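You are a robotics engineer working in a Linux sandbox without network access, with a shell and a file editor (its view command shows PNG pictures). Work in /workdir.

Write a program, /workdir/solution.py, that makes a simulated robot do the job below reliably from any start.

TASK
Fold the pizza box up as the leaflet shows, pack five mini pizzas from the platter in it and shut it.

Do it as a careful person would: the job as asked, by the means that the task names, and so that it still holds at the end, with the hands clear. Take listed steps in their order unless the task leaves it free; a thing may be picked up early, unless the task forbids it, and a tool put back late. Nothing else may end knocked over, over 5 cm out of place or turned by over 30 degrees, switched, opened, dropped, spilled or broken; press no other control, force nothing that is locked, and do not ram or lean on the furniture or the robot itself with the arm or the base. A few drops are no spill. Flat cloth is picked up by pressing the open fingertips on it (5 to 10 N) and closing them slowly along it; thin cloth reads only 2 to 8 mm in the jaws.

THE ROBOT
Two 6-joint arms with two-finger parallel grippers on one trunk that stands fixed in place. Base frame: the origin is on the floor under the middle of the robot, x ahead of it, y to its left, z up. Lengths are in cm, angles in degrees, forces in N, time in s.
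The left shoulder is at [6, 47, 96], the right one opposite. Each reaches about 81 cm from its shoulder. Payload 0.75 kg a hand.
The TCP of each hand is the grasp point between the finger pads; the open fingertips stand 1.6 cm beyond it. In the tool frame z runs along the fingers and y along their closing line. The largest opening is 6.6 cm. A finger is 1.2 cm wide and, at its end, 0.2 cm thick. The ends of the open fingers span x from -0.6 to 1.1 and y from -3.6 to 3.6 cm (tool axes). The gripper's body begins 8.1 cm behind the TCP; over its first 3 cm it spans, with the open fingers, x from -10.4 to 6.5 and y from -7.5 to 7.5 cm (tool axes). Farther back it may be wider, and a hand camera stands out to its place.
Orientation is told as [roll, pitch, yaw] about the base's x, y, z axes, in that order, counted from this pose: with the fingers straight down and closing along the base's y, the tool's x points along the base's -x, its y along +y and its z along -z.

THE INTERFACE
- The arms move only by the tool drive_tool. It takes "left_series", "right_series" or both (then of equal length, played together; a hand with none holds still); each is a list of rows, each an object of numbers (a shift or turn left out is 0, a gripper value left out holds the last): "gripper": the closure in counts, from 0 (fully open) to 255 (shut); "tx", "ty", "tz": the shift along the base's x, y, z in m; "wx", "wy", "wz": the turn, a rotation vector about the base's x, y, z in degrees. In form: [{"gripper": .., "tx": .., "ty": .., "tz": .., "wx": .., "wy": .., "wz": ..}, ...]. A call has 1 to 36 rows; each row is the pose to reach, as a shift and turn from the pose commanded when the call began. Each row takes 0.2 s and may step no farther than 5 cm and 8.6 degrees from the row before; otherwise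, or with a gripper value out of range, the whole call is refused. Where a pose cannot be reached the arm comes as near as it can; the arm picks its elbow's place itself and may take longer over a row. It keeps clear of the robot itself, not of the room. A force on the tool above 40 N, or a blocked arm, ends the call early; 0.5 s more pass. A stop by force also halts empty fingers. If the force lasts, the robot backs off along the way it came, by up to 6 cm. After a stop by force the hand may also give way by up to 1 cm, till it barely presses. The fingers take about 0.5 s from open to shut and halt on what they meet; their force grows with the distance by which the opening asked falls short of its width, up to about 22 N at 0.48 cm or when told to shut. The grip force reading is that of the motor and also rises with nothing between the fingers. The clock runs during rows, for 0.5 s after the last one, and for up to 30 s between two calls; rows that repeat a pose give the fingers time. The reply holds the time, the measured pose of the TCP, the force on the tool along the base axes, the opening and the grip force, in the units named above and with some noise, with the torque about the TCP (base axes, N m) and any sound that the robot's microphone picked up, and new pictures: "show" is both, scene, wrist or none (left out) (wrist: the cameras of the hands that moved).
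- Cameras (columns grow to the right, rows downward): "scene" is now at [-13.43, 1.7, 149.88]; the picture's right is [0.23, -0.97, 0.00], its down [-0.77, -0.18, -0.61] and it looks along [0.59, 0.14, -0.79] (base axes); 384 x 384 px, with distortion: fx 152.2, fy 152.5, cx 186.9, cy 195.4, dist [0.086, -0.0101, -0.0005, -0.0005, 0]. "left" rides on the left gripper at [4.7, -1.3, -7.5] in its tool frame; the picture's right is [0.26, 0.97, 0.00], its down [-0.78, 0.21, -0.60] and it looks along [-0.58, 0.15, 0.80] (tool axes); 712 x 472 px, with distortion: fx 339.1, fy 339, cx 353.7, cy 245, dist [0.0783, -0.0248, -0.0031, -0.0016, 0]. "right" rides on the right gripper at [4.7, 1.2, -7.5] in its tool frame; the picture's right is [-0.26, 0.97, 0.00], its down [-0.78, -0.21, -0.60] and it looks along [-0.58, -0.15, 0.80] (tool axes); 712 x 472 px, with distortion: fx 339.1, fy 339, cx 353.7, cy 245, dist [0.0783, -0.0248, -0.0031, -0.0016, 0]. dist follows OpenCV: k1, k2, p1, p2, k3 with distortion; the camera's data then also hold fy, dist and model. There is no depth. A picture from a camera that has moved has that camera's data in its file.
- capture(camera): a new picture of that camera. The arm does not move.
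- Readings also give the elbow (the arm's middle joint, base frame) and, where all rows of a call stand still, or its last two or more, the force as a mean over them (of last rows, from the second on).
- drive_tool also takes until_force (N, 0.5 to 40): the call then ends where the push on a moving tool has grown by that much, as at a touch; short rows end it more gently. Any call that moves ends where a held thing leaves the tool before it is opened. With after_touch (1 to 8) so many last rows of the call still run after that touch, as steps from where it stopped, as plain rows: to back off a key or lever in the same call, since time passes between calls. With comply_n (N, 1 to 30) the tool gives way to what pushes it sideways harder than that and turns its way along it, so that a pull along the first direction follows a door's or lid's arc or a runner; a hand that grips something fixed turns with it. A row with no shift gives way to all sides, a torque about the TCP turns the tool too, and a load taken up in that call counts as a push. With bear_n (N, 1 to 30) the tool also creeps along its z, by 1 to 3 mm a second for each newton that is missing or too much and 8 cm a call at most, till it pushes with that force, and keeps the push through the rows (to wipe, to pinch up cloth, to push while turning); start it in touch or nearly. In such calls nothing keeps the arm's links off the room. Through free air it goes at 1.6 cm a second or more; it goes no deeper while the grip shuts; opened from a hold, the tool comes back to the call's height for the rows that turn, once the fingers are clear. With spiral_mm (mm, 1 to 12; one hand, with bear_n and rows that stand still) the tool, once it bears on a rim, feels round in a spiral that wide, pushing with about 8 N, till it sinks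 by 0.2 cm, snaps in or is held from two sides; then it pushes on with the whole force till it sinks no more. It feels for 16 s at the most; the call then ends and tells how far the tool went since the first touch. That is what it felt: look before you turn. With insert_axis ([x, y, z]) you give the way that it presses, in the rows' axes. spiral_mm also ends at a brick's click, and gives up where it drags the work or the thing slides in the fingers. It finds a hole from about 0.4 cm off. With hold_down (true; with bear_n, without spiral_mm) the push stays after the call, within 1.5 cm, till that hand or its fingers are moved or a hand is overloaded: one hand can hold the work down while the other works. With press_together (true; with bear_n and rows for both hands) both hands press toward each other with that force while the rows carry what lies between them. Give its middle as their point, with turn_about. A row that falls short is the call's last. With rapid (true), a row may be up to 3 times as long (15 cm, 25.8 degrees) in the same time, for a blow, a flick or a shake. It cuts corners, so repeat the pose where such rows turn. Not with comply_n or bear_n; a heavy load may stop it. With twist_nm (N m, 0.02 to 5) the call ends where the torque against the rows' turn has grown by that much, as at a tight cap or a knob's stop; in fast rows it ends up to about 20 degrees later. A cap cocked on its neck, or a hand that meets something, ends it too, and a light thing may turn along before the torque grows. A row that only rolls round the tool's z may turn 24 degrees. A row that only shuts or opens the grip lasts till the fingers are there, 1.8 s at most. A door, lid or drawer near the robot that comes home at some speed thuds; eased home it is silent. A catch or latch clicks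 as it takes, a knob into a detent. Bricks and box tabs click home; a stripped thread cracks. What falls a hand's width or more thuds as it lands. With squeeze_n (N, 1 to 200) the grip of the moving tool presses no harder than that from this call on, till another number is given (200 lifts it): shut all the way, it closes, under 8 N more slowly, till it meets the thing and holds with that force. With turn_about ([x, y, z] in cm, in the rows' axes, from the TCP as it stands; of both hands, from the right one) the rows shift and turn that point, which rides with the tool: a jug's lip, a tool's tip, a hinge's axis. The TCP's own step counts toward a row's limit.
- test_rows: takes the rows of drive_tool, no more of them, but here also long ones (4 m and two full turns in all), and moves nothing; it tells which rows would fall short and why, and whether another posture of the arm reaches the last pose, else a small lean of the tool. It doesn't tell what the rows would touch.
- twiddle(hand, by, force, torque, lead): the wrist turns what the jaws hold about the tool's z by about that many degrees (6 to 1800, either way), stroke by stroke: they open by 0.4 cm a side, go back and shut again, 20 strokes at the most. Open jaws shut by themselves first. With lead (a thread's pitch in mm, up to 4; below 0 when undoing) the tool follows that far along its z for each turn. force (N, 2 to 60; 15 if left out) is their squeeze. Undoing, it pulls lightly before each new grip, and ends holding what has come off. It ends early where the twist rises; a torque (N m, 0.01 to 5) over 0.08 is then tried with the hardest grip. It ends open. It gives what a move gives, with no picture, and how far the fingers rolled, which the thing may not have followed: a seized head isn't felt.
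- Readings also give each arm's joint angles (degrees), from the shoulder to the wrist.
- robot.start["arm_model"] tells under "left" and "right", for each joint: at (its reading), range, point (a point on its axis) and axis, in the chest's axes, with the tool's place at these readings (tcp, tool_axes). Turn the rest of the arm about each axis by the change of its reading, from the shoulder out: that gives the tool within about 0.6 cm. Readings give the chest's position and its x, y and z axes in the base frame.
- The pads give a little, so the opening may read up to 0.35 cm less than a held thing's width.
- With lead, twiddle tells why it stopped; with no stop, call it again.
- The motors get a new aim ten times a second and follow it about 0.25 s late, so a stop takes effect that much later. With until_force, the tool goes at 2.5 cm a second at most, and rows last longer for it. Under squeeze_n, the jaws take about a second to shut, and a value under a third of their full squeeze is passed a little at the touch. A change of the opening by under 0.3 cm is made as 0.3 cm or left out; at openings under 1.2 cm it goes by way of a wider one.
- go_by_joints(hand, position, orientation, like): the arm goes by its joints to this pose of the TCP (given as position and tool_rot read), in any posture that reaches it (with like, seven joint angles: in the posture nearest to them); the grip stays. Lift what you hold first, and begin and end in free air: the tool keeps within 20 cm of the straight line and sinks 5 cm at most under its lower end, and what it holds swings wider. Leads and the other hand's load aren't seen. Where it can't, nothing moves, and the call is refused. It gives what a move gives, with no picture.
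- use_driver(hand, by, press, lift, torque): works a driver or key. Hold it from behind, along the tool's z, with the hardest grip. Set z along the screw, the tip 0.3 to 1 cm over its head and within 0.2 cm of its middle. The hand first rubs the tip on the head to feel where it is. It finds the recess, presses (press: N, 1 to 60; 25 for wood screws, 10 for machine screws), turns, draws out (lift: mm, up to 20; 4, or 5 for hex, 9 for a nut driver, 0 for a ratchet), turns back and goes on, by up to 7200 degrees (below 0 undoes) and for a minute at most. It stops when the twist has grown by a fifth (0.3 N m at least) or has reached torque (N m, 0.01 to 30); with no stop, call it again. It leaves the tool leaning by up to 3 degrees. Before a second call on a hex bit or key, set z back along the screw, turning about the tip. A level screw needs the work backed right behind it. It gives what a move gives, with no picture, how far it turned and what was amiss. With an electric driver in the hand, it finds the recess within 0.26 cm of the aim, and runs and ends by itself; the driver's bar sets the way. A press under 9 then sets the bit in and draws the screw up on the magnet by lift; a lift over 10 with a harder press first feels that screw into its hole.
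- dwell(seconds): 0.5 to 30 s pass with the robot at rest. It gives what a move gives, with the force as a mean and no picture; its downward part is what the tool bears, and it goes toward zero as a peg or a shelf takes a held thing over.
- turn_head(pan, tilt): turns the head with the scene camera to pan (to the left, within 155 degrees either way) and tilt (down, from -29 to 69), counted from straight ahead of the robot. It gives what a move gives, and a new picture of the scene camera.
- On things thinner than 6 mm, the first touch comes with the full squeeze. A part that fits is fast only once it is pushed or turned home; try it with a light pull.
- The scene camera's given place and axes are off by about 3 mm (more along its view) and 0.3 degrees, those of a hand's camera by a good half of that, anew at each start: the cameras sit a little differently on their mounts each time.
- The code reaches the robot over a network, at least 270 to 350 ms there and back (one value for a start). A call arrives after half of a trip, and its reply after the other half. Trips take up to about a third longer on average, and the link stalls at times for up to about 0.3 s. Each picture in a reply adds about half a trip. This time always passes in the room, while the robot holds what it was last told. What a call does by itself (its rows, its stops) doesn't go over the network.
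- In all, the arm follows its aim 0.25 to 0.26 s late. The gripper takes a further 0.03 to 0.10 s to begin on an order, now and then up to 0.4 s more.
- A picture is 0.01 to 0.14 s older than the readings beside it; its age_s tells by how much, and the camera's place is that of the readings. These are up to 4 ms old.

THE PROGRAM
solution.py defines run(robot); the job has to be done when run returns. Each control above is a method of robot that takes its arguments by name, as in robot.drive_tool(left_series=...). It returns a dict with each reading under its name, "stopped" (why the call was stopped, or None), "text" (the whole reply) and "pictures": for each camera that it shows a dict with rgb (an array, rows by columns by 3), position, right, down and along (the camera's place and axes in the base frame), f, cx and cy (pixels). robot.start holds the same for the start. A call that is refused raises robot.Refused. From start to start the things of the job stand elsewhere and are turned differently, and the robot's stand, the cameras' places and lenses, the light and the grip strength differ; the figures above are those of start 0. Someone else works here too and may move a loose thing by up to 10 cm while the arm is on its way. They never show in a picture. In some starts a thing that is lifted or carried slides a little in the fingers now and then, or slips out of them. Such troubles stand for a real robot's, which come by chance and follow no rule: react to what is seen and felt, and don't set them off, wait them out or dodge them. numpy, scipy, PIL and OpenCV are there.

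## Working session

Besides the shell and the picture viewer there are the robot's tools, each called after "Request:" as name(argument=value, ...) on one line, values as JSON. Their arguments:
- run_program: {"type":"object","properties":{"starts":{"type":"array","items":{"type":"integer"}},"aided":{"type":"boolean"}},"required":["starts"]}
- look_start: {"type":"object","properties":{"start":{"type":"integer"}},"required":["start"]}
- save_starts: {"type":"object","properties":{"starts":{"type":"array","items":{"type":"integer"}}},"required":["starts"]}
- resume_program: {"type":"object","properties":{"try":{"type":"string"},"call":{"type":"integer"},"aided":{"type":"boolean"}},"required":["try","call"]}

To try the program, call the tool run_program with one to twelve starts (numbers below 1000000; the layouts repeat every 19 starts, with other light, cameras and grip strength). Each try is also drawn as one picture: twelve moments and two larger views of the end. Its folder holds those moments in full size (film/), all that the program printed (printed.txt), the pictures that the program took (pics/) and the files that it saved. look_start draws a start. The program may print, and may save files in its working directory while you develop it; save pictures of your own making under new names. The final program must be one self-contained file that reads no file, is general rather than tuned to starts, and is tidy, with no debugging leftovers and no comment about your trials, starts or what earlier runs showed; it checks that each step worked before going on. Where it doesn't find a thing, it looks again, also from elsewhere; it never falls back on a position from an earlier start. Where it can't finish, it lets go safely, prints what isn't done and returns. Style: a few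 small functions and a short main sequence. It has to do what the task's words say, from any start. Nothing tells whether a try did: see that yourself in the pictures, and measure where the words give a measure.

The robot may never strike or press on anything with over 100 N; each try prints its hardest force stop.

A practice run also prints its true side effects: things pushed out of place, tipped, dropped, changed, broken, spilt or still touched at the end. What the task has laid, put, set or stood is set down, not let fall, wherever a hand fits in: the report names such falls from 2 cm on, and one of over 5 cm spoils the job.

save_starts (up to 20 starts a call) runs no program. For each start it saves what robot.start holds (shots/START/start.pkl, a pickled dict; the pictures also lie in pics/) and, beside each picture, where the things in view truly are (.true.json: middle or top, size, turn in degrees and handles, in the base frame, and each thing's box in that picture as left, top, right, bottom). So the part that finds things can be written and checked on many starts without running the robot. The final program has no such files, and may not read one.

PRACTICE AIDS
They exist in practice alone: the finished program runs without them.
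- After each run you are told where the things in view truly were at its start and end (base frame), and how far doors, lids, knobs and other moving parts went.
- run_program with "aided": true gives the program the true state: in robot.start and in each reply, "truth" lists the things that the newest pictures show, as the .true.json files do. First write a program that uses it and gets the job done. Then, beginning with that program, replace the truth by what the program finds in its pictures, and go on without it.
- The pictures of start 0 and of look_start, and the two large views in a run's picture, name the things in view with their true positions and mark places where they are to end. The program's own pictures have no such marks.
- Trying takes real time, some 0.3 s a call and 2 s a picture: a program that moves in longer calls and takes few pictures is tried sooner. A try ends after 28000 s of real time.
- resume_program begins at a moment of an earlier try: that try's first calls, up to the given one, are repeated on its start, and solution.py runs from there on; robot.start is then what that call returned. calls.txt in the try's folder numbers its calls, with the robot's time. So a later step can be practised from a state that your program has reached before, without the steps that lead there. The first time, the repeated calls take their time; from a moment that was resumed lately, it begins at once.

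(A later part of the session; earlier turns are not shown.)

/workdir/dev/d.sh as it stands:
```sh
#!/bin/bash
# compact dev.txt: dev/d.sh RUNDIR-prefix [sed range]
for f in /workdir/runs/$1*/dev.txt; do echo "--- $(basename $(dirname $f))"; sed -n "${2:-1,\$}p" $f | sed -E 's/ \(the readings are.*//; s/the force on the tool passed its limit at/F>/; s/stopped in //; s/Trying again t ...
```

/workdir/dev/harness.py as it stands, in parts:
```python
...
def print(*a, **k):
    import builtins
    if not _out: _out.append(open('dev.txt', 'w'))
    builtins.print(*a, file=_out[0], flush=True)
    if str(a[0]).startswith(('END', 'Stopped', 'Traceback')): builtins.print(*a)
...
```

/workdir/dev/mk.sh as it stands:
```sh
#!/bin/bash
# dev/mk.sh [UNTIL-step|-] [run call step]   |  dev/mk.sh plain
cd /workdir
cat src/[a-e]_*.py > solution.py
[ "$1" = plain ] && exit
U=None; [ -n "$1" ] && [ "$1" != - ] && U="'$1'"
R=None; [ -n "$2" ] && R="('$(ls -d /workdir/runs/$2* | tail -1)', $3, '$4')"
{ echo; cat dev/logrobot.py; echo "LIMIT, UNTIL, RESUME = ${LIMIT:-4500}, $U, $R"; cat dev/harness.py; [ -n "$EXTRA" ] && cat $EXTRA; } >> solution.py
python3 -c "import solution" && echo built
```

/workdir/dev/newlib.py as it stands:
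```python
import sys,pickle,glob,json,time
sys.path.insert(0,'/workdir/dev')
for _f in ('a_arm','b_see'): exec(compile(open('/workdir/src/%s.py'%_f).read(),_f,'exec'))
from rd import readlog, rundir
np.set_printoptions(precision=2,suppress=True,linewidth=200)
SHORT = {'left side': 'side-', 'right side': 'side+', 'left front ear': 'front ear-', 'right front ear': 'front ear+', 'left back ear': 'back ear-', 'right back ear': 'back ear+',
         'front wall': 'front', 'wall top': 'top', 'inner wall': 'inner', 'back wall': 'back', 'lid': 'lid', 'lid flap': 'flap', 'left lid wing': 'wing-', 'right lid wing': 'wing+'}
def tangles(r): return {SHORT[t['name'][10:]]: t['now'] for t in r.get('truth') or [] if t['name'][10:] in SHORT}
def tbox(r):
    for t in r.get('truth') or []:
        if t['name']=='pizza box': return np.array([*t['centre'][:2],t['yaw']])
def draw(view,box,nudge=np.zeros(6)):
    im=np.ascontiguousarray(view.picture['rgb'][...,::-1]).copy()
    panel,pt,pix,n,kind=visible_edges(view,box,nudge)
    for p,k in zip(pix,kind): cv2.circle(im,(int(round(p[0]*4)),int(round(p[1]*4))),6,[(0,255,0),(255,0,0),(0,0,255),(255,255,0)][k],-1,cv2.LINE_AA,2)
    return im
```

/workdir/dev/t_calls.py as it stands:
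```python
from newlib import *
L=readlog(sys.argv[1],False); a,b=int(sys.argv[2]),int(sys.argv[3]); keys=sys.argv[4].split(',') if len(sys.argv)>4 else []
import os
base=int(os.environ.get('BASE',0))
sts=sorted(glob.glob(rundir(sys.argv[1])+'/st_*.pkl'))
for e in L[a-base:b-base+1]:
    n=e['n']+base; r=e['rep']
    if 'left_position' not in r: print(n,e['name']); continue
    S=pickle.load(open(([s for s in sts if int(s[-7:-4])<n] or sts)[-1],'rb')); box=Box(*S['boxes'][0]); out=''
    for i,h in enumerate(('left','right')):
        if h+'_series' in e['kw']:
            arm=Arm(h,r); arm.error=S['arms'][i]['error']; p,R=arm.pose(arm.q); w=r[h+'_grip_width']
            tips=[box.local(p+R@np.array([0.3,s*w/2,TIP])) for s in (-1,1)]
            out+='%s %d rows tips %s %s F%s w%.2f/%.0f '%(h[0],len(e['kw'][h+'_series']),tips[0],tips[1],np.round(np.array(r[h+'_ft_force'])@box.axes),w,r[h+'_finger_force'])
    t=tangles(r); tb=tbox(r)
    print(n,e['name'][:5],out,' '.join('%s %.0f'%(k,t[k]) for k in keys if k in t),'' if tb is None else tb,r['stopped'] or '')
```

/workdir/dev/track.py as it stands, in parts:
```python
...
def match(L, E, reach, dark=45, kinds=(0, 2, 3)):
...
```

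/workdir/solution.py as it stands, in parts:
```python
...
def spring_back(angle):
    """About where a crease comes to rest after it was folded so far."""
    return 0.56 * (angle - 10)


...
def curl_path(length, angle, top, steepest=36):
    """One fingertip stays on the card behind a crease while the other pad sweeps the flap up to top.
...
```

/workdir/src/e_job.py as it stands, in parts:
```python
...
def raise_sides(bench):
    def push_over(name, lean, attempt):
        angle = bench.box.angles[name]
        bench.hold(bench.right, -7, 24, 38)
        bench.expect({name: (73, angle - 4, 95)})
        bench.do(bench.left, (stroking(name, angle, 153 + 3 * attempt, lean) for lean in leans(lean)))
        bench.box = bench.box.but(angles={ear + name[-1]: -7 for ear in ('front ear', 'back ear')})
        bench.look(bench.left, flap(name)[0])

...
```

```bash
cd /workdir; cat src/b_see.py
```

```text
# ---------------------------------------------------------------- the box

CARD = 0.3
TABLE = 74.0


def mirrored(points):
    return points + [(-u, v) for u, v in points[::-1]]


def make_panels():
    """name: (parent, a point of the crease, direction from the crease outward, outline), all in the flat blank."""
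    panels = {
        'base': (None, (0, 0), (0, 0), mirrored([(9.65, -10.16), (9.65, 10.16)])),
        'front': ('base', (0, -10.16), (0, -1), mirrored([(9.75, -14.96), (9.75, -10.16)])),
        'top': ('front', (0, -14.96), (0, -1), mirrored([(9.3, -15.64), (9.3, -14.96)])),
        'inner': ('top', (0, -15.64), (0, -1), mirrored([(9.2, -20.2), (9.3, -15.64)])),
        'back': ('base', (0, 10.16), (0, 1), mirrored([(9.65, 10.16), (9.65, 14.96)])),
        'lid': ('back', (0, 14.96), (0, 1), mirrored([(9.2, 14.96), (9.2, 34.3)])),
        'flap': ('lid', (0, 34.3), (0, 1), mirrored([(8.75, 34.3), (7.6, 38.4)]))}
    for s, k in ((-1, '-'), (1, '+')):
        for name, parent, crease, out, outline in (
                ('side', 'base', (9.65, 0), (1, 0), [(9.65, -9.83), (14.45, -9.83), (14.45, 9.83), (9.65, 9.83)]),
                ('front ear', 'side' + k, (0, -9.83), (0, -1), [(9.95, -15.75), (13.1, -15.75), (14.3, -13.95), (14.3, -9.83), (9.95, -9.83)]),
                ('back ear', 'side' + k, (0, 9.83), (0, 1), [(9.95, 9.83), (14.3, 9.83), (14.3, 13.5), (13.2, 15.35), (9.95, 15.35)]),
                ('wing', 'lid', (9.2, 26), (1, 0), [(9.2, 15.5), (10.4, 15.85), (11.5, 16.8), (12.4, 18.2), (13.15, 20.1), (13.15, 32.3), (9.2, 33.7)])):
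            panels[name + k] = (parent, (s * crease[0], crease[1]), (s * out[0], out[1]), [(s * u, v) for u, v in outline[::s]])
    return panels


PANELS = make_panels()
NAMES = list(PANELS)
OUTLINES = [np.array(panel[3], float) for panel in PANELS.values()]
EDGES = [np.roll(outline, -1, 0) - outline for outline in OUTLINES]
OUTWARD = [np.c_[e[:, 1], -e[:, 0]] / np.linalg.norm(e, axis=1, keepdims=True) for e in EDGES]


def make_samples():
    """Points on the panels' outlines and on the two slots: panel, u, v, outward u, outward v, is a slot."""
    samples = [(0, s * u, -9.55, 0, 1, 1) for s in (-1, 1) for u in np.linspace(3.8, 6.8, 8)]
    for i in range(len(NAMES)):
        for corner, edge, out in zip(OUTLINES[i], EDGES[i], OUTWARD[i]):
            count = max(1, round(np.linalg.norm(edge) / 0.6))
            samples += [(i, *(corner + edge * (k + 0.5) / count), *out, 0) for k in range(count)]
    return np.array(samples)


SAMPLES = make_samples()


def flat(v):
    return np.array([v[0], v[1], 0.0])


def family(names):
    """Indices of these panels and of all that hang on them."""
    names = set(names)
    for name, panel in PANELS.items():
        if panel[0] in names:
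            names.add(name)
    return [NAMES.index(name) for name in names]


class Box:
    """Where the box is and how far each crease is folded."""

    def __init__(self, place, yaw, angles=None):
        self.place, self.yaw = np.array(place, float), wrapped(yaw)
        self.angles = dict(dict.fromkeys(NAMES[1:], 0.0), **(angles or {}))
        self.axes = rz(np.radians(yaw))

    def but(self, shift=(0, 0), turn=0.0, angles=None):
        return Box(self.place + flat(shift), self.yaw + turn, {**self.angles, **(angles or {})})

    def world(self, p):
        return self.place + np.asarray(p, float) @ self.axes.T

    def local(self, p):
        return (p - self.place) @ self.axes

    def hand(self, pose):
        """A hand's pose (TCP, axes, gap, push) taken from the box's axes to the base frame."""
        p, axes, gap, push = pose
        return self.world(p), self.axes @ axes, gap, self.axes @ push

    def frames(self):
        """For each panel, the turn and shift that take points of the flat blank to the base frame."""
        turns, shifts = [self.axes], [self.place + UP * CARD / 2]
        for name, (parent, crease, out, _) in list(PANELS.items())[1:]:
            (c, s), e, h, i = cos_sin(self.angles[name]), flat(out), flat(crease), NAMES.index(parent)
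            fold = np.eye(3) + (c - 1) * (np.outer(e, e) + np.outer(UP, UP)) + s * (np.outer(UP, e) - np.outer(e, UP))
            turns.append(turns[i] @ fold)
            shifts.append(shifts[i] + turns[i] @ (h - fold @ h))
        return np.array(turns), np.array(shifts)

    def point(self, name, p):
        """A point of a panel, given as in the flat blank, in the box's own axes."""
        return self.local(carry(self.frames(), [NAMES.index(name)], [p])[0])


def carry(frames, panels, points):
    return np.einsum('nij,nj->ni', frames[0][panels], points) + frames[1][panels]


def first_hit(frames, eye, points):
    """The nearest panel on each ray from eye through a point (or -1), and the share of the way to the point."""
    nearest, which = np.full(len(points), np.inf), np.full(len(points), -1)
    for i, (turn, shift) in enumerate(zip(*frames)):
        start, ray = (eye - shift) @ turn, (points - eye) @ turn
        share = -start[2] / np.where(np.abs(ray[:, 2]) < 1e-9, 1e-9, ray[:, 2])
        outside = (start[:2] + share[:, None] * ray[:, :2]) @ OUTWARD[i].T - (OUTLINES[i] * OUTWARD[i]).sum(1)
        hit = (share > 0) & (share < nearest) & (outside.max(1) < 0.17)
        nearest[hit], which[hit] = share[hit], i
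    return which, nearest


# ---------------------------------------------------------------- seeing

SILHOUETTE, OVERLAP, SLOT, CREASE = range(4)
CELL, HALF = 0.5, 90
GRID = np.stack(np.meshgrid(np.arange(-20, 100, CELL), np.arange(-80, 110, CELL), indexing='ij'), -1)


def camera_of(picture):
    u, _, v = np.linalg.svd(np.array([picture['right'], picture['down'], picture['along']]).T)
    return u @ v, np.array(picture['position'], float)


def unit(v):
    return v / (np.linalg.norm(v, axis=-1, keepdims=True) + 1e-9)


class View:
    """A picture and the pose of its camera. Its layers are tan-ness, log brightness and 'not the robot'."""

    def __init__(self, picture, axes, eye):
        self.picture, self.axes, self.eye = picture, axes, eye
        rgb = cv2.GaussianBlur(picture['rgb'].astype(np.float32), (0, 0), 0.8)
        total = rgb.sum(2) + 25
        tan, bright = (rgb[..., 0] - rgb[..., 2]) / total, np.percentile(total, 85)
        self.grey = np.percentile(tan[total > 0.7 * bright], 10)
        robot = (total < 0.45 * bright) & (tan < self.grey + 0.06) | (total < 0.17 * bright)
        self.layers = np.dstack([tan, np.log(total), ~robot]).astype(np.float32)

    def project(self, points, nudge=np.zeros(6)):
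        """Pixels of points; nudge turns and shifts the camera. Points outside its field go far off."""
        c, pic = (points - self.eye - nudge[3:]) @ rotation(nudge[:3]) @ self.axes, self.picture
        x, y = c[..., 0] / np.maximum(c[..., 2], 0.01), c[..., 1] / np.maximum(c[..., 2], 0.01)
        r2 = np.minimum(x * x + y * y, 3.0)
        k1, k2, p1, p2, k3 = pic['dist']
        gain = 1 + r2 * (k1 + r2 * (k2 + r2 * k3))
        return np.stack([pic['f'] * (x * gain + 2 * p1 * x * y + p2 * (r2 + 2 * x * x)) + pic['cx'],
                         pic['fy'] * (y * gain + 2 * p2 * x * y + p1 * (r2 + 2 * y * y)) + pic['cy']], -1)

    def from_above(self, image, height, grid=GRID):
        """The image laid on a level plane."""
        pixels = self.project(np.dstack([grid, np.full(grid.shape[:2], height)])).clip(-9, 9999).astype(np.float32)
        return cv2.remap(image, pixels[..., 0], pixels[..., 1], cv2.INTER_LINEAR)


def visible_edges(view, box, nudge=np.zeros(6)):
    """The samples of the box's outline that the view should show: their panel, point, pixel, normal and kind."""
    frames, eye = box.frames(), view.eye + nudge[3:]
    panel, slot = SAMPLES[:, 0].astype(int), SAMPLES[:, 5] > 0
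    point = np.c_[SAMPLES[:, 1:3], np.zeros(len(panel))]
    out, face = np.einsum('nij,nj->ni', frames[0][panel, :, :2], SAMPLES[:, 3:5]), frames[0][panel, :, 2]
    along, ray = np.cross(face, out), unit(carry(frames, panel, point) - eye)
    across = unit(np.cross(along, ray))
    across *= np.where((across * out).sum(1) < 0, -1, 1)[:, None]
    facing = (face * ray).sum(1)
    point[:, 2] = CARD / 2 * np.where(slot, -np.sign(facing), np.sign((across * face).sum(1)))
    place = carry(frames, panel, point)
    inside, (beyond, share), farther = first_hit(frames, eye, place - across * 0.4)[0], \
        first_hit(frames, eye, place + across * 0.45), first_hit(frames, eye, place + across * 0.9)[0]
    depth = (share - 1) * np.linalg.norm(place - eye, axis=1)
    level = (beyond >= 0) & (np.abs(depth) < 0.5) & ((frames[0][beyond, :, 2] * face).sum(1) > 0.94)
    kind = np.select([slot, level, (beyond < 0) & (farther < 0)], [SLOT, CREASE, SILHOUETTE], OVERLAP)
    pixel = view.project(place, nudge)
    normal = unit(view.project(place + along * 0.1, nudge) - pixel)[:, ::-1] * [1, -1]
    normal *= np.sign((normal * (view.project(place + across * 0.1, nudge) - pixel)).sum(1))[:, None]
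    seen = (inside == panel) & (np.abs(facing) > 0.12) & ((kind != OVERLAP) | (beyond >= 0) & (depth > -0.8))
    seen &= (pixel > 3).all(1) & (pixel < np.array(view.layers.shape[1::-1]) - 4).all(1)
    return panel[seen], point[seen], pixel[seen], normal[seen], kind[seen]


def match_edges(view, pixel, normal, kind, reach):
    """Seek each edge along its normal: how many pixels off it lies, how strong it is, and whether it is in sight."""
    span = np.arange(-reach - 8, reach + 9, dtype=np.float32)
    at = (pixel[:, None] + normal[:, None] * span[None, :, None]).astype(np.float32)
    tan, light, clear = cv2.remap(view.layers, at[..., 0], at[..., 1], cv2.INTER_LINEAR).transpose(2, 0, 1)
    middle = np.arange(8, len(span) - 8)

    def mean(layer, first, last):
        return np.mean([layer[:, middle + k] for k in range(first, last + 1)], 0)

    in_sight = np.minimum(mean(clear, -7, -3), mean(clear, 3, 7)) > 0.7
    step = (mean(tan, -3, -1) - mean(tan, 1, 3)) / 0.05 * np.clip((mean(tan, -7, -4) - mean(tan, 4, 7)) / 0.07, 0, 1)
    shade = np.abs(mean(light, -2, -1) - mean(light, 1, 2)) / 0.05
    slit = (np.minimum(mean(tan, -8, -6), mean(tan, 6, 8)) - mean(tan, -3, 3)) / 0.02
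    groove = (np.minimum(mean(light, -8, -5), mean(light, 5, 8)) - mean(light, -2, 2)) / 0.03
    score = np.choose(kind[:, None], [step, shade, slit, groove]) * in_sight
    best = np.argmax(np.minimum(score, 4 + 0.2 * score) * (1 - 0.4 * (span[middle] / (reach + 1)) ** 2), 1).clip(1, len(middle) - 2)
    a, b, c = (score[np.arange(len(best)), best + k] for k in (-1, 0, 1))
    fine = np.clip(0.5 * (a - c) / np.minimum(a - 2 * b + c, -1e-6), -0.5, 0.5)
    return span[middle][best] + fine, b * (b >= np.maximum(a, c)), in_sight[:, reach]


class Fit:
    """Lays the box on a view. The unknowns: a nudge of the camera (6), of the box (3) and of the free creases."""

    def __init__(self, view, box, camera, pose, creases, reaches, ignore=()):
        self.view, self.start, self.creases = view, box, list(creases)
        self.prior = np.r_[[np.radians(camera[0])] * 3, [camera[1]] * 3, pose[0], pose[0], pose[1], list(creases.values())]
        self.x, self.agreement, self.count = np.zeros(len(self.prior)), 0.0, 0
        self.covariance = np.diag(self.prior ** 2)
        for reach in reaches:
            self.refine(reach, family(ignore))
        self.box, self.nudge = self.box_at(self.x), self.x[:6]

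    def box_at(self, x):
        return self.start.but(x[6:8], x[8], {n: self.start.angles[n] + d for n, d in zip(self.creases, x[9:])})

    def refine(self, reach, ignore):
        edges = visible_edges(self.view, self.box_at(self.x), self.x[:6])
        kinds = [SILHOUETTE] if reach > 16 else [SILHOUETTE, SLOT] if reach > 8 else range(4)
        use = np.isin(edges[4], kinds) & ~np.isin(edges[0], ignore)
        if use.sum() < 10:
            self.agreement, self.count = 0.0, 0
            return
        panel, point, pixel, normal, kind = (e[use] for e in edges)
        off, strength, in_sight = match_edges(self.view, pixel, normal, kind, reach)

        def misses(x):
            return ((self.view.project(carry(self.box_at(x).frames(), panel, point), x[:6]) - pixel) * normal).sum(1) - off

        x0, miss0 = self.x, misses(self.x)
        slope = np.array([(misses(x0 + d) - miss0) / d.sum() for d in np.diag(self.prior * 1e-3)]).T
        trust = (strength > 1) * np.array([1, 0.4, 1, 0.4])[kind] / (2.5 + reach / 5) ** 2
        for scale in np.maximum(reach / np.array([1, 2, 4, 4, 6, 6]), 1):
            miss = miss0 + slope @ (self.x - x0)
            weight = trust / (1 + (miss / scale) ** 2) ** 2
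            self.covariance = np.linalg.inv(slope.T @ (slope * weight[:, None]) + np.diag(self.prior ** -2))
            self.x = self.x - self.covariance @ (slope.T @ (weight * miss) + self.x / self.prior ** 2)
        expected = slope[in_sight & (kind == SILHOUETTE), 6:9]
        found = slope[in_sight & (kind == SILHOUETTE) & (strength > 1) & (np.abs(miss) < 2.2), 6:9]
        self.count = len(found)
        self.agreement = np.linalg.eigvals(np.linalg.solve(expected.T @ expected + np.diag([200, 200, 8]), found.T @ found)).real.min()

    @property
    def good(self):
        """Whether enough of the outline was found, for every way in which the box could be off."""
        return self.count >= 25 and self.agreement > 0.35


def scan_crease(view, box, name, low, high, nudge):
    """The angle of one crease at which its panels' edges lie best on the picture."""
    def evidence(angle):
        panel, _, pixel, normal, kind = visible_edges(view, box.but(angles={name: angle}), nudge)
        mine = np.isin(panel, family([name])) & (kind != CREASE)
        if not mine.any():
            return 0.0
        off, strength, in_sight = match_edges(view, pixel[mine], normal[mine], kind[mine], 4)
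        found = np.clip(strength / 2, 0, 1) * np.exp(-(off / 2.5) ** 2)
        return (np.where(kind[mine] == SILHOUETTE, found - 0.4, 0.6 * found - 0.2) * in_sight).sum()

    return max(np.arange(low, high + 0.1, 2.0), key=lambda a: evidence(a) - ((a - box.angles[name]) / 30) ** 2)


def track(view, box, unsure):
    """Refit the box in a hand camera's view; unsure gives the range of each crease that may have moved."""
    loose = {name: 1.5 for name, angle in box.angles.items() if angle and name not in unsure}
    fits = [Fit(view, box, (0.1, 0.05), (1.5, 5), {}, reaches, unsure) for reaches in ((12, 6, 4), (40, 24, 12, 6, 4))]
    fit = max(fits, key=lambda f: f.count)
    box = fit.box
    for name, (low, high) in unsure.items():
        box = box.but(angles={name: scan_crease(view, box, name, low, high, fit.nudge)})
    return Fit(view, box, (0.1, 0.05), (0.5, 2), {**loose, **dict.fromkeys(unsure, 5.0)}, (6, 4, 4))


def card_map(view):
    """The table from above: 1 where it looks like card, -1 where it is bare, 0 where it is hidden."""
    tan, light, clear = view.from_above(view.layers, TABLE + CARD).transpose(2, 0, 1)
    near = (clear > 0.9) & (np.abs(GRID - [42, 5]) < [20, 50]).all(-1)
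    bare = np.percentile(tan[near & (light > np.median(light[near]) - 0.1)], 25)
    return (np.clip((tan - bare - 0.065) / 0.03, -1, 1) * (clear > 0.5)).astype(np.float32)


def shadow(box, eye, margin=0.0):
    """The box as seen from eye, on a square of grid cells round its place."""
    frames, image = box.frames(), np.zeros((2 * HALF + 1, 2 * HALF + 1), np.uint8)
    for i, outline in enumerate(OUTLINES):
        corners = carry(frames, [i] * len(outline), np.c_[outline, np.zeros(len(outline))])
        corners = eye + (corners - eye) * ((TABLE + CARD - eye[2]) / (corners[:, 2:] - eye[2]))
        cells = np.round(((corners - box.place)[:, 1::-1] / CELL + HALF) * 16).astype(np.int32)
        cv2.fillPoly(image, [cells], 1, shift=4)
    size = 2 * int(margin / CELL) + 1
    return cv2.dilate(image, cv2.getStructuringElement(cv2.MORPH_ELLIPSE, (size, size))).astype(np.float32)


def covers(box, eye, points, margin):
    """Which points of the table the box hides from eye."""
    cells = np.round((points - box.place)[:, :2] / CELL + HALF).astype(int).clip(0, 2 * HALF)
    return shadow(box, eye, margin)[cells[:, 0], cells[:, 1]] > 0


def find_box(view, box, yaws, within):
    """The pose, no farther than within from box, at which its shape fits a view of the table best; None if it fits nowhere."""
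    seen, best = card_map(view), (0.4, None)
    allowed = np.linalg.norm(GRID - box.place[:2], axis=-1) < within
    for yaw in yaws:
        turned = Box(box.place, yaw, box.angles)
        inner, outer = shadow(turned, view.eye), shadow(turned, view.eye, 2.5)
        score = cv2.filter2D(seen, -1, (inner - 1.5 * (outer - inner)) / inner.sum(), borderType=cv2.BORDER_CONSTANT) * allowed
        if score.max() > best[0]:
            best = score.max(), Box([*GRID[np.unravel_index(score.argmax(), score.shape)], box.place[2]], yaw, box.angles)
    return best[1]


def square(centre, half, cell):
    """A grid of points on a square."""
    ticks = np.arange(-round(half / cell), round(half / cell) + 1) * cell
    return np.stack(np.meshgrid(centre[0] + ticks, centre[1] + ticks, indexing='ij'), -1)


def redness(view, height, grid):
    """How red the picture is on a level plane; card, wood and the table give about 0."""
    red, green, blue = view.from_above(view.picture['rgb'].astype(np.float32), height, grid).transpose(2, 0, 1)
    return (red - 2 * green + blue) / (red + green + blue + 25)


def find_pizzas(view, centre, half):
    """The places of the pizzas in a square round centre, clearest first: red discs with a paler ring all round."""
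    grid, patch = square(centre, half, 0.25), square((0, 0), 4, 0.25)
    red, radius = redness(view, centre[2], grid), np.linalg.norm(patch, axis=-1)
    disc, ring = (radius > 0.7) & (radius < 1.9), (radius > 2.8) & (radius < 3.9)
    halves = [patch @ cos_sin(angle) > 0.5 for angle in range(0, 360, 60)]
    score = np.min([cv2.filter2D(red, -1, (disc & h) / (disc & h).sum() - (ring & h) / (ring & h).sum()) for h in halves], 0)
    peaks = (score > 0.035) & (score == cv2.dilate(score, np.ones((25, 25))))
    return [np.array([*p, centre[2]]) for p in grid[peaks][np.argsort(-score[peaks])]]


def sauce_centre(view, place):
    """The exact middle of a pizza in a close view, or None if its sauce is not seen whole."""
    grid = square(place, 3.2, 0.05)
    red = cv2.GaussianBlur(redness(view, place[2], grid), (0, 0), 1)
    sauce = (red > 0.55 * np.percentile(red, 92)) & (np.linalg.norm(grid - place[:2], axis=-1) < 2.9)
    hull = cv2.convexHull(grid[sauce].astype(np.float32))
    middle, radius = cv2.minEnclosingCircle(hull)
    return np.array([*middle, place[2]]) if 1.6 < radius < 2.5 and cv2.contourArea(hull) > 2.6 * radius ** 2 else None
```

```bash
cd /workdir/dev; cat t_look.py | head -40; python3 t_look.py 059_start5 118 132; BASE=0 python3 t_calls.py 059_start5 112 118 "side+,side-"
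```

```text
"""t_look.py RUN call...: redo the looks that ended at these calls (all their views), print and draw."""
from newlib import *
import os
def looks(run):
    L=readlog(run); base=int(os.environ.get('BASE',0)); out=[]; cur=None
    for e in L:
        if 'look' in e['note']: cur=e['note']
        for h,pic in e['rep']['pictures'].items():
            if h!='scene' and cur and e['n'] and h==cur['args'][0]:
                S=cur['look']; arm=Arm(h,e['rep']); arm.error=S['arms'][h=='right']['error']
                out.append((e['n']+base,View(pic,*arm.camera(pic,arm.q)),Box(*S['boxes'][0]),S['guesses'],tangles(e['rep']),tbox(e['rep'])))
    return out
def redo(view,box,guesses):
    return max((track(view,box.but(angles={n:g[n][0] for n in g}),{n:g[n][1:] for n in g}) for g in guesses),key=lambda f:f.count)
if __name__=='__main__':
    want=list(map(int,sys.argv[2:])); ims=[]
    for n,view,box,guesses,ta,tb in looks(sys.argv[1]):
        if n in want:
            f=redo(view,box,guesses); print(n,f.count,round(f.agreement,2),f.box.place,round(f.box.yaw,1),tb,' '.join('%s %.0f/%.0f'%(k,f.box.angles[k],v) for k,v in ta.items() if abs(f.box.angles[k]-v)>3))
            im=cv2.resize(draw(view,f.box,f.nudge),None,fx=0.6,fy=0.6,interpolation=cv2.INTER_AREA); cv2.putText(im,str(n),(4,16),0,0.6,(0,255,255),2); ims.append(im)
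    while len(ims)%3: ims.append(ims[0]*0)
    cv2.imwrite('/workdir/tmp/o.png',np.vstack([np.hstack(ims[i:i+3]) for i in range(0,len(ims),3)]))
118 48 0.12 [41.26  6.66 73.88] 1.5 [41.8  5.8  1. ] inner 7/4 side- 69/73 front ear+ -7/0 back ear+ -7/0
132 52 0.68 [41.29  6.72 73.88] 1.8 [41.8  5.8  1. ] inner 7/4 side- 69/73 front ear+ -7/0 side+ 65/17 back ear+ -7/0
112 drive l 1 rows tips [-19.63   7.86  20.62] [-15.83  13.26  20.62] F[ 1. -1. -3.] w6.60/0  side+ 17 side- 73 [42.6  5.6 -3. ] 
113 drive l 15 rows tips [8.41 6.76 8.14] [14.99  6.8   7.58] F[-11.   6.   1.] w6.60/0  side+ 17 side- 73 [42.6  5.6 -3. ] 
114 drive l 11 rows tips [7.87 6.72 0.81] [14.45  6.68  0.26] F[10. -1.  6.] w6.60/1  side+ 17 side- 73 [42.6  5.6 -3. ] 
115 drive l 19 rows tips [-1.4   6.3   1.98] [5.16 6.09 1.27] F[ 2. -1.  2.] w6.60/0  side+ 17 side- 73 [41.8  5.8  1. ] 
116 drive l 10 rows tips [5.4  6.62 9.22] [11.98  6.65  8.7 ] F[ 1. -1. -5.] w6.60/0  side+ 17 side- 73 [41.8  5.8  1. ] 
117 drive l 11 rows tips [ 1.37  8.7  14.8 ] [ 5.11 14.14 14.78] F[ 8. -4. -2.] w6.60/0  side+ 17 side- 73 [41.8  5.8  1. ] 
118 drive l 1 rows tips [ 1.36  8.73 14.79] [ 5.09 14.17 14.78] F[ 8. -5. -0.] w6.60/0  side+ 17 side- 73 [41.8  5.8  1. ] 
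```

View /workdir/tmp/o.png

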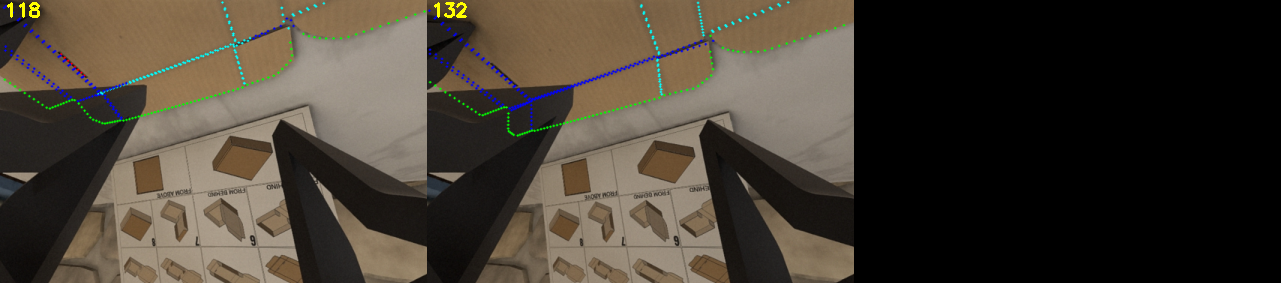

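```bash
cd /workdir; cat > dev/seq.py <<'E'
"""seq.py RUNPREFIX [keys]: per start, estimate/truth after each look, for the first unsure crease"""
import sys,glob,re
keys=sys.argv[2].split(',') if len(sys.argv)>2 else ['inner','side-','side+','wing+','flap','wing-']
for d in sorted(glob.glob('/workdir/runs/%s*'%sys.argv[1])):
    seq={k:[] for k in keys}
    for l in open(d+'/dev.txt'):
        m=re.match(r'#(\d+) \d+s (\w+) .*\| (.*)',l)
        if not m or m[2] not in ('once','push_over','tuck','lift','roll'): continue
        pairs=dict(re.findall(r'(\S+) (-?\d+/\S+)',m[3]))
        for k in keys:
            if k in pairs and (not seq[k] or seq[k][-1].split('/')[0]!=pairs[k].split('/')[0] or len(pairs)<3): seq[k].append(pairs[k].replace('-0','0'))
    print(d.split('start')[1], ' | '.join(k+' '+' '.join(v) for k,v in seq.items() if v))
E
python3 dev/seq.py 059; python3 dev/seq.py 051
```

```text
13 inner 3/4 7/6 | side- 7/8 73/74 | side+ 11/12 7/70 75/77
14 inner 7/3 99/89 | side- 5/6 16/16 75/75 92/92 | side+ 11/12 72/71 71/65 89/89 | wing+ 18/14 30/36 82/82 97/96 | flap 7/7 27/28 50/52 | wing- 9/12 33/34 76/80 97/96
16 inner 1/0 6/2 1/3 5/4 7/6 | side- 6/7 16/14 74/74 72/66 | side+ 7/8 69/8
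2 inner 1/3 5/6 9/8 99/87 | side- 5/5 15/16 76/75 91/91 | side+ 9/10 5/71 76/78 87/90 | wing+ 13/9 34/31 81/82 95/96 | flap 11/10 26/29 43/46 53/56 | wing- 5/8 16/19 34/36 70/74 97/96
3 inner -1/0 5/4 6/6 7/9 | side- -1/0 3/4 12/12 75/74 74/68 | side+ 7/8 70/8
4 inner 7/4 99/91 | side- 6/7 17/16 75/75 75/58 92/90 | side+ 7/7 8/8 70/72 86/89 | wing+ 13/10 34/32 81/81 97/97 | flap 5/6 15/16 31/34 51/54 | wing- 5/9 15/19 32/34 70/74 92/95
5 inner 7/4 | side- 1/5 15/15 69/73 | side+ 4/4 18/17 62/17 65/17 64/17
8 inner 0/0 7/4 99/93 99/93 | side- 3/4 16/16 74/74 91/89 | side+ 4/7 23/25 68/69 86/89 | wing+ 14/9 34/29 78/80 97/97 | flap 9/13 27/31 52/56 | wing- 4/8 19/19 34/35 76/80 95/94
12 inner 7/0 99/99 | side- 14/14 75/75 89/92 | side+ 13/14 8/71 76/78 89/89 | wing+ 16/14 35/34 84/84 98/98 | flap 6/14 19/22 44/42 53/53 | wing- 10/13 33/32 75/81 98/97 97/90
13 inner 7/0 54/2 50/2 40/2 | side- -1/0 -3/3 15/16 75/75 76/76 78/76 | side+ 15/15 71/71 67/71 69/71
2 inner 6/-1 7/-1 99/99 | side- 0/0 0/0 0/0 0/1 15/14 77/75 90/92 | side+ 16/14 70/71 88/89 | wing+ 1/0 1/0 2/0 2/0 1/0 1/0 1/0 1/0 1/0
6 inner 6/-1 7/-1 34/61 62/60 65/58 | side- 14/14 76/75 81/81 73/75 77/75 | side+ 16/14 68/71 81/81 64/55 66/69
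```

```bash
cd /workdir; dev/mk.sh plain; python3 - <<'E'
from solution import *
for L in (3.95,4.8):
    for a0 in (7,14):
        a=a0; out=[]
        for k in range(5):
            b,p=curl_path(L,a,152); out.append('%.0f b%.1f ->%.0f(rise %.0f..%.0f)'%(a,b,p[-1][2],p[0][0],p[-1][0])); a=max(a,spring_back(p[-1][2]))
        print(L,' | '.join(out))
E
cat dev/mock.py | head -80
```

```text
3.95 7 b2.2 ->63(rise -2..34) | 30 b2.6 ->150(rise -2..29) | 78 b4.5 ->150(rise 23..27) | 79 b4.5 ->151(rise 23..27) | 79 b4.5 ->151(rise 23..27)
3.95 14 b2.3 ->74(rise -2..35) | 36 b2.9 ->148(rise -2..26) | 77 b4.5 ->149(rise 22..28) | 78 b4.5 ->150(rise 22..27) | 78 b4.5 ->150(rise 23..27)
4.8 7 b1.4 ->55(rise -2..35) | 25 b1.7 ->77(rise -2..35) | 38 b2.3 ->142(rise -2..31) | 74 b4.7 ->150(rise 20..28) | 78 b5.0 ->150(rise 22..28)
4.8 14 b1.5 ->62(rise -2..35) | 29 b1.9 ->85(rise -2..36) | 42 b2.5 ->142(rise -2..31) | 74 b4.7 ->150(rise 20..28) | 78 b5.0 ->150(rise 22..28)
"""Kinematic mock: runs the job with perfect looks; reports hand-hand clearance and hand-box clearance in flights."""
import sys, pickle, glob, traceback
sys.path.insert(0,'/workdir/dev')
for _f in sorted(glob.glob('/workdir/src/[a-e]_*.py')): exec(compile(open(_f).read(),_f,'exec'))
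np.set_printoptions(precision=1,suppress=True,linewidth=200)
def hand_balls(s, gap):
    B = [(0.3, k * (gap / 2 + y), z, r) for k in (-1, 1) for y, z, r in ((0.15, 1.1, 0.5), (0.4, 0, 0.8), (0.7, -1.6, 1.15), (0.9, -3.6, 1.7), (0.7, -6.0, 2.3))]
    B += [(0, y, -9.5, 2.4) for y in (-5.8, -3, 0, 3, 5.8)] + [(0, 0, z, 3.3) for z in (-12.5, -16, -20)]
    B += [(-8.0, 0, -11.3, 3.0), (-4.5, 0, -12.3, 1.6), (5.2, 1.2 * s, -8.3, 1.5), (3, 1.0 * s, -9.5, 1.3)]
    return np.array(B)
def arm_balls(arm, q, gap):
    p, R, _, pt = arm.chain(q); B = hand_balls(arm.sign, gap)
    fore = pt[3] + (pt[2] - pt[3]) * np.linspace(0.1, 1, 8)[:, None]
    return np.vstack([np.c_[p + B[:, :3] @ R.T, B[:, 3]], np.c_[fore, np.full(8, 3.0)]])
def apart(A, B):
    return (np.linalg.norm(A[:, None, :3] - B[None, :, :3], axis=2) - A[:, None, 3] - B[None, :, 3]).min()
def box_clear(box, B):
    best=(99,None)
    for i,(turn,shift) in enumerate(zip(*box.frames())):
        l=(B[:,:3]-shift)@turn
        out=np.maximum((l[:,:2]@OUTWARD[i].T-(OUTLINES[i]*OUTWARD[i]).sum(1)).max(1),0)
        d=np.hypot(out,l[:,2])-B[:,3]-0.15
        if d.min()<best[0]: best=(d.min(),NAMES[i]+'/%d'%d.argmin())
    return best
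class Refused(Exception): pass
class Fake:
    Refused=Refused
    def __init__(s,start):
        s.start=start; s.arms={n:Arm(n,start) for n in ('left','right')}
        s.q={n:a.q.copy() for n,a in s.arms.items()}; s.cmd={n:a.command for n,a in s.arms.items()}; s.gap={n:6.6 for n in s.arms}
        s.clock=0; s.calls=0; s.trace=[]; s.pics=0
    def reply(s,show=None):
        r={'stopped':None,'text':'heard: click, click','pictures':{c:None for c in ('left','right','scene')}}
        s.calls+=1; s.clock+=0.9; s.pics+=bool(show)
        for n,a in s.arms.items():
            p,R=a.forward(s.q[n]); r[n+'_position']=p; r[n+'_tool_rot']=Rotation.from_matrix(R@DOWN).as_euler('xyz',degrees=True)
            r[n+'_joint angles']=np.insert(np.degrees(s.q[n]),2,0); r[n+'_grip_width']=0.85 if getattr(s,'thin',0) else max(s.gap[n]+0.6,5)
        return r
    def drive_tool(s,show=None,**kw):
        for n,a in s.arms.items():
            rows=kw.get(n+'_series')
            if not rows: continue
            assert len(rows)<=36
            p0,R0=s.cmd[n]; pp,Rp=p0,R0
            for r in rows:
                p=p0+100*np.array([r['tx'],r['ty'],r['tz']]); R=rotation(np.radians([r['wx'],r['wy'],r['wz']]))@R0
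                assert np.linalg.norm(p-pp)<=5 and np.degrees(np.linalg.norm(rotvec(R@Rp.T)))<=8.6
                pp,Rp=p,R; s.gap[n]=OPEN*(1-r['gripper']/255)
                q=a.inverse(p,R,s.q[n])
                if q is None: print('   !! command out of reach',n,p); continue
                real=s.bench.rig.arms[n=='right']
                s.q[n]=q-real.lead(q)-real.strain(q,real.push)*0
            s.cmd[n]=(p,R)
        s.clock+=0.2*max(len(kw.get(n+'_series') or []) for n in s.arms)
        return s.reply(show)
    def go_by_joints(s,hand,position,orientation,like):
        R=Rotation.from_euler('xyz',orientation,degrees=True).as_matrix()@DOWN; s.cmd[hand]=(np.array(position),R)
        q=s.arms[hand].inverse(np.array(position),R,np.radians(np.delete(like,2))); d=np.abs(q-s.q[hand]).max()
        if d>0.2: print('   go_by_joints big',hand,np.degrees(q-s.q[hand]))
        s.q[hand]=q-s.bench.rig.arms[hand=='right'].lead(q)
        return s.reply()
    def turn_head(s,**kw): return s.reply(True)
def main(n,verbose=True,jitter=(0,0,0)):
    global View, calibrate, free_place, find_box, pizzas_in_box, next_pizza, close_sight
    start=pickle.load(open('/workdir/shots/%d/start.pkl'%n,'rb'))
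    import json
    things=json.load(open('/workdir/shots/%d/pics/000_scene.true.json'%n))['things']
    tb=[t for t in things if t['name']=='pizza box'][0]; pizzas=[np.array(t['centre']) for t in things if t['name']=='mini pizza']
    for c in ('left','right'):
        for t in json.load(open('/workdir/shots/%d/pics/000_%s.true.json'%(n,c)))['things']:
            if t['name']=='mini pizza' and all(np.linalg.norm(p-t['centre'])>1 for p in pizzas): pizzas.append(np.array(t['centre']))
    robot=Fake(start); bench=Bench(robot); robot.bench=bench; packed=[]
    def report(what,flight):
        tr,robot.trace=robot.trace,[]
        if not tr: return
        hh=min(apart(arm_balls(bench.left,q['left'],g['left']),arm_balls(bench.right,q['right'],g['right'])) for _,q,g in tr)
        name=tr[0][0]; arm=bench.rig.arms[name=='right']
        balls=[arm_balls(arm,q[name],g[name]) for _,q,g in tr]
        bc=min((box_clear(bench.box,B if flight else B[10:]) for B in balls),key=lambda x:x[0])
        low=min((B[(0 if flight else 10):,2]-B[(0 if flight else 10):,3]).min() for B in balls)-74
```

```bash
cd /workdir; dev/d.sh 059_start14 | sed -n '1,/raise_sides/p' | cut -c1-170; cd dev; N=$(grep -m1 -oE "#[0-9]+ stopped" ../runs/059_start14/dev.txt | tr -dc 0-9); BASE=0 python3 t_calls.py 059_start14 $((N-4)) $((N+1)) "flap"
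```

```text
--- 059_start14
== lay_out at #0
#5 search (45.5 11.0 6) .50 .10 -1.0  | 
    misfit l0.3 l0.4 l0.2 l0.3 l0.3 l0.3 r0.4 r0.4 r0.4 r0.9 r0.3 r0.4 []
    misfit l0.1 l0.3 l0.2 l0.2 l0.3 l0.3 r0.3 r0.4 r0.3 r0.7 r0.2 r0.3 []
    misfit l0.1 l0.3 l0.1 l0.2 l0.3 l0.3 r0.3 r0.4 r0.3 r0.7 r0.2 r0.3 l0.2 r0.0 [-.15, -.07]
#39 calibrated z 74.07 (45.4 10.5 6) .42 -.55 -.5  | 
    left [-.54 -.13  .09  3.18 -2.52 -.29] [-.09  .08  .11] [-.01 -.07 -.    .   -.11] [1.1  .9  1.01 .88]
    right [-.75 -.51  .79 -.18  .31 -1.49] [-.01  .07  .03] [-.14 -.13 -.02  .01  .02] [1.02 .93 .94 .78]
  #42 row 4 (left hand): F> 64 N
RETRY slide the box into place: row 4 (left hand): F> 64 N
#49 search (46.0 11.5 6) .80 .30 .5  | 
#51 move_box (45.7 10.7 5) .47 -.49 -.9 [115 .79] | 
  #55 row 4 (left hand): F> 55 N
RETRY slide the box into place: row 4 (left hand): F> 55 N
#62 search (46.0 12.0 5) .60 .60 .1  | 
#64 move_box (45.8 10.9 4) .43 -.46 -1.3 [113 .80] | 
#71 slide (42.8 6.6 1) .50 -.50 -.5 [115 .88] | 
#77 slide (41.9 6.2 1) .46 -.52 -.8 [108 .79] | 
== raise_sides at #78
38 drive r 6 rows tips [  6.72 -11.04   8.22] [  6.72 -11.04   8.22] F[ 1.  2. -3.] w0.00/21   [45. 11.  7.] 
39 drive r 16 rows tips [ -9.77 -44.64  26.6 ] [ -9.68 -38.06  26.66] F[5. 2. 1.] w6.58/0  flap 0 [45. 11.  7.] 
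40 drive l 8 rows tips [-14.5   27.48   8.14] [-14.5   27.48   8.14] F[1. 0. 2.] w0.00/23  flap 0 [45. 11.  7.] 
41 drive l 11 rows tips [-14.61  27.83   0.03] [-14.61  27.83   0.03] F[ 1. -1.  3.] w0.00/23  flap 0 [45. 11.  7.] 
42 drive l 17 rows tips [-14.47  27.93  -0.05] [-14.45  27.96  -0.05] F[-4.  0. 17.] w0.04/2  flap 0 [45. 11.  7.] stopped in row 4 (left hand): the force on the tool passed its limit at 64 N (the readings are from after the stop); the commanded pose is now the measured one
43 drive l 14 rows tips [-16.12  25.05  13.09] [-13.01  30.87  13.1 ] F[ 1. -0. -4.] w6.60/0  flap 0 [45.2 11.2  6. ] 
```

```bash
cd /workdir; dev/d.sh 059_start13 | sed -n '/raise_front/,$p' | cut -c1-170; cd dev; BASE=0 python3 t_calls.py 059_start13 151 172 "front,top,inner" | cut -c1-170; sed -n 80,140p mock.py
```

```text
== raise_front at #145
#151 push_over (40.8 7.4 1) -.30 .74 .8 [56 .66] | front 68/49 top 8/3 side+ 75/71
== roll_front at #151
  #168  left hand out of reach, approached as far as the arm can: row 12 (row 12: the arm would meet the other arm; short by 1.5
Stopped: it found no way there; nothing moved. Not done: roll front, raise lid, pack, shut.
  #169  left hand out of reach, approached as far as the arm can: row 1 (row 1: the arm would meet the other arm; short by 2.2 c
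END [40.8  6.6 -1. ] fe- 80 inner 62 fe+ 79 top 46 side- 80 front 49 side+ 80 be- 91 be+ 90 back -0
151 drive r 1 rows tips [  1.08 -16.01  20.43] [ -3.89 -11.68  20.39] F[-7. -8. -2.] w6.59/0  front 49 top 3 inner 9 [41.1  6.7  0. ] 
152 drive l 8 rows tips [0.49 5.4  8.58] [0.49 5.4  8.58] F[-1. -1. -4.] w0.00/20  front 49 top 3 inner 9 [41.1  6.6  0. ] 
153 drive l 18 rows tips [-10.63  21.25  26.45] [-10.55  27.84  26.44] F[ 1. -0. -5.] w6.59/0  front 49 top 3 inner 9 [41.1  6.6  0. ] 
154 drive r 11 rows tips [-11.52 -42.51  26.56] [-11.41 -35.92  26.53] F[5. 3. 1.] w6.59/0  inner 9 [41.1  6.6  0. ] 
155 turn_  inner 9 [41.1  6.6  0. ] 
156 drive l 17 rows tips [7.99 4.04 7.96] [12.98  4.03  7.78] F[-8.  4.  1.] w5.00/0  front 49 top 3 inner 9 [41.1  6.6  0. ] 
157 drive l 20 rows tips [9.55 4.01 1.29] [9.73 4.01 1.3 ] F[ 9. -6.  1.] w0.18/27  front 46 top 2 [40.9  6.6  0. ] 
158 drive r 12 rows tips [  5.49 -19.71  11.73] [  5.49 -19.36  11.91] F[-5. -4.  2.] w0.40/0  front 46 top 2 inner 9 [40.8  6.7  0. ] 
159 drive r 16 rows tips [  5.27 -13.83   7.37] [ 5.26 -9.95  9.34] F[-6. -6.  1.] w4.36/0  front 88 top 4 inner 10 [40.8  6.8  0. ] 
160 drive r 10 rows tips [  5.26 -10.31   4.03] [ 5.25 -5.98  6.24] F[-8. -7.  9.] w4.86/0  front 91 top 56 inner 24 [40.8  7.   0. ] 
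161 drive l 9 rows tips [8.02 3.98 8.44] [13.02  3.96  8.27] F[ 2. -2. -4.] w5.00/0  front 91 top 57 inner 24 [40.9  7.  -1. ] 
162 drive l 8 rows tips [-12.95   3.75   8.03] [-7.95  3.74  8.17] F[ 5. -5. -3.] w5.00/0  front 91 top 57 inner 24 [40.9  7.  -1. ] 
163 drive l 20 rows tips [-9.77  4.08  1.16] [-9.59  4.08  1.15] F[-4.  4.  6.] w0.18/27  front 90 top 59 inner 23 [40.8  7.1  0. ] 
164 drive r 22 rows tips [  6.17 -10.51   2.4 ] [ 6.22 -7.    3.38] F[-4. -5.  9.] w3.64/2  front 86 top 83 inner 51 [40.9  7.2  0. ] 
165 drive r 31 rows tips [  5.19 -10.14   2.29] [ 5.2  -9.31  2.29] F[10. 12. -7.] w0.83/27  front 90 top 67 inner 113 [40.8  6.9 -1. ] 
166 drive r 3 rows tips [  5.17 -10.19   2.33] [ 5.18 -9.33  2.33] F[ 4.  4. -6.] w0.86/12  front 90 top 67 inner 113 [40.7  6.9 -1. ] 
167 drive l 9 rows tips [-13.14   3.9    8.16] [-8.15  3.87  8.32] F[ 0.  0. -5.] w5.00/0  front 90 top 67 inner 113 [40.8  6.8 -1. ] 
168 drive l 12 rows tips [-7.34 -8.44 11.46] [-7.34 -8.44 11.46] F[-3.  9.  1.] w0.00/19  front 90 top 67 inner 113 [40.8  6.9 -1. ] 
169 drive l 6 rows tips [-10.04  -8.45   9.7 ] [-4.5  -8.62 13.26] F[-2.  7.  0.] w6.59/0  front 90 top 67 inner 113 [40.8  6.9 -1. ] 
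170 drive r 12 rows tips [  5.36 -13.01  13.52] [ 5.39 -6.42 13.54] F[ 0.  1. -4.] w6.59/0  front 49 top 46 inner 62 [40.8  6.6 -1. ] 
171 capture
        low=min((B[(0 if flight else 10):,2]-B[(0 if flight else 10):,3]).min() for B in balls)-74
        deck=min(np.min(np.hypot(np.maximum(B[:,0]-17,0),np.maximum(B[:,2]-83.3,0))-B[:,3]) for B in balls)
        flag=('HANDS ' if hh<1.5 else '')+('BOX ' if bc[0]<(1 if flight else 0.3) else '')+('LOW ' if low<(3 if flight else 1) else '')+('DECK ' if deck<1.5 else '')
        q=np.degrees([t[1][name] for t in tr])
        if verbose or flag: print('  %-5s %-28s rows %3d hands %5.1f box %5.1f %-14s low %4.1f deck %4.1f q5 %4.0f..%4.0f q3>%3.0f %s'%(name,what,len(tr),hh,bc[0],bc[1],low,deck,q[:,4].min(),q[:,4].max(),q[:,2].min(),flag))
    def caller():
        return '/'.join([f.name for f in traceback.extract_stack() if f.filename.endswith(('d_bench.py','e_job.py')) and f.name not in ('<lambda>','insist','do','begin','go_on','finish','photograph','view')][-2:])
    fly0,play0=bench.rig.fly,bench.rig.play; state={'fly':False}
    def fly(arm,q,gap):
        state['fly']=True; fly0(arm,q,gap); state['fly']=False; report('fly '+caller(),True)
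    def play(arm,plan,**o):
        for q,g,_ in plan: robot.trace.append((arm.name,{a.name:(q if a is arm else a.goal) for a in bench.rig.arms},{a.name:(g if a is arm else a.gap) for a in bench.rig.arms}))
        r=play0(arm,plan,**o)
        if not state['fly']: report(caller(),False)
        return r
    bench.rig.fly,bench.rig.play=fly,play
    begin0=bench.begin
    def begin(arm,movements):
        k=[0]
        def counted():
            for m in movements:
                k[0]+=1; yield m
        r=begin0(arm,counted())
        if k[0]>1: print('        (choice %d) %s'%(k[0],caller()))
        return r
    bench.begin=begin
    class View:
        def __init__(s,*a): pass
    Arm.camera=lambda s,p,q:(None,None)
    bench.overview=lambda attempt=0: robot.turn_head()
    def look(arm,target,distance=18,tilt=20):
        # the world changes first
        bench.box=bench.guessed(bench.guesses[0]); bench.guesses=[{}]
        a=bench.box.angles
        for e in ('back ear+','back ear-'): pass
        bench.view(arm,np.array(target,float),distance,tilt)
    bench.look=look
    find_box=lambda view,box,yaws,within: Box([*tb['centre'][:2],74],tb['yaw']) if within>50 else bench.box
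    def calibrate(bench,arms):
        for arm in arms: take_shots(bench,arm)
    free_place=lambda view,box,x,front,y: Box([x+jitter[0],y+1+jitter[1],74],jitter[2],box.angles)
    def pizzas_in_box(bench):
        bench.look(bench.right,(0,0,0),20,10); return list(packed)
    def next_pizza(bench):
        return bench.box.local(pizzas[len(packed)%len(pizzas)])
    def close_sight(bench,source,movements):
        bench.begin(bench.right,movements); bench.todo[bench.right]=[]; return source,True
    global pack_one
    if not hasattr(main,'pack0'): main.pack0=pack_one
    def pack_one(bench,target): main.pack0(bench,target); packed.append(target)
    for step in STEPS:
        if verbose: print(step.__name__, 'calls',robot.calls,'clock',round(robot.clock),'pics',robot.pics)
        robot.thin=step.__name__=='roll_front'
        try: step(bench)
        except Trouble as t: print('TROUBLE',n,step.__name__,t); return
    bench.park(*bench.rig.arms)
    print(n,'done calls',robot.calls,'clock',round(robot.clock),'pics',robot.pics,{k:round(v) for k,v in bench.box.angles.items()} if verbose else '')
if __name__=='__main__':
    if sys.argv[1]=='-v': main(int(sys.argv[2]))
    else:
        for n in sys.argv[1:]: print('start',n); main(int(n),False)
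```

```bash
cd /workdir/dev; cat > t_bad.py <<'E'
"""t_bad.py RUNPREFIX [thr]: list looks whose unsure creases were misread"""
import sys,glob,re
thr=float(sys.argv[2]) if len(sys.argv)>2 else 9
for d in sorted(glob.glob('/workdir/runs/%s*'%sys.argv[1])):
    seen={}; out=[]; n=0; multi=0
    for l in open(d+'/dev.txt'):
        m=re.match(r'#(\d+) \d+s (\w+) .*\| (.*)',l)
        if not m or m[2]=='search': continue
        n+=1; multi+=l.count('[')>1
        for k,e,t in re.findall(r'(\S+) (-?\d+)/(-?\d+)',m[3]):
            if abs(int(e)-int(t))>thr and abs(seen.get(k,(999,0))[0]-int(e))>4: out.append('#%s %s %s %s/%s'%(m[1],m[2][:4],k,e,t)); seen[k]=(int(e),int(t))
    print(d.split('start')[1],'(%d looks, %d multi)'%(n,multi),'; '.join(out))
E
python3 t_bad.py 059; python3 t_look.py 059_start13 151
```

```text
13 (17 looks, 1 multi) #110 push side+ 7/70; #145 tuck fe+ 94/74; #151 push front 68/49
14 (39 looks, 13 multi) #131 tuck be+ 105/91; #197 roll top 78/90; #197 roll inner 99/89
16 (27 looks, 8 multi) #158 push side+ 69/8; #175 tuck be+ 83/0; #209 tuck be+ 95/0; #239 push front 0/51
2 (46 looks, 11 multi) #142 push side+ 5/71; #199 slid top 11/1; #219 roll top 80/92; #219 roll inner 99/87
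3 (22 looks, 6 multi) #124 push side+ 70/8; #130 tuck be+ 87/1; #189 push front 66/49
4 (54 looks, 18 multi) #158 tuck side- 75/62
5 (14 looks, 3 multi) #118 push side+ 62/17
8 (41 looks, 7 multi) #101 nick side+ 4/17
151 58 0.72 [40.8   7.44 73.87] 0.9 [41.1  6.7  0. ] side- 72/68 side+ 75/71 front 68/49 top 8/3
```

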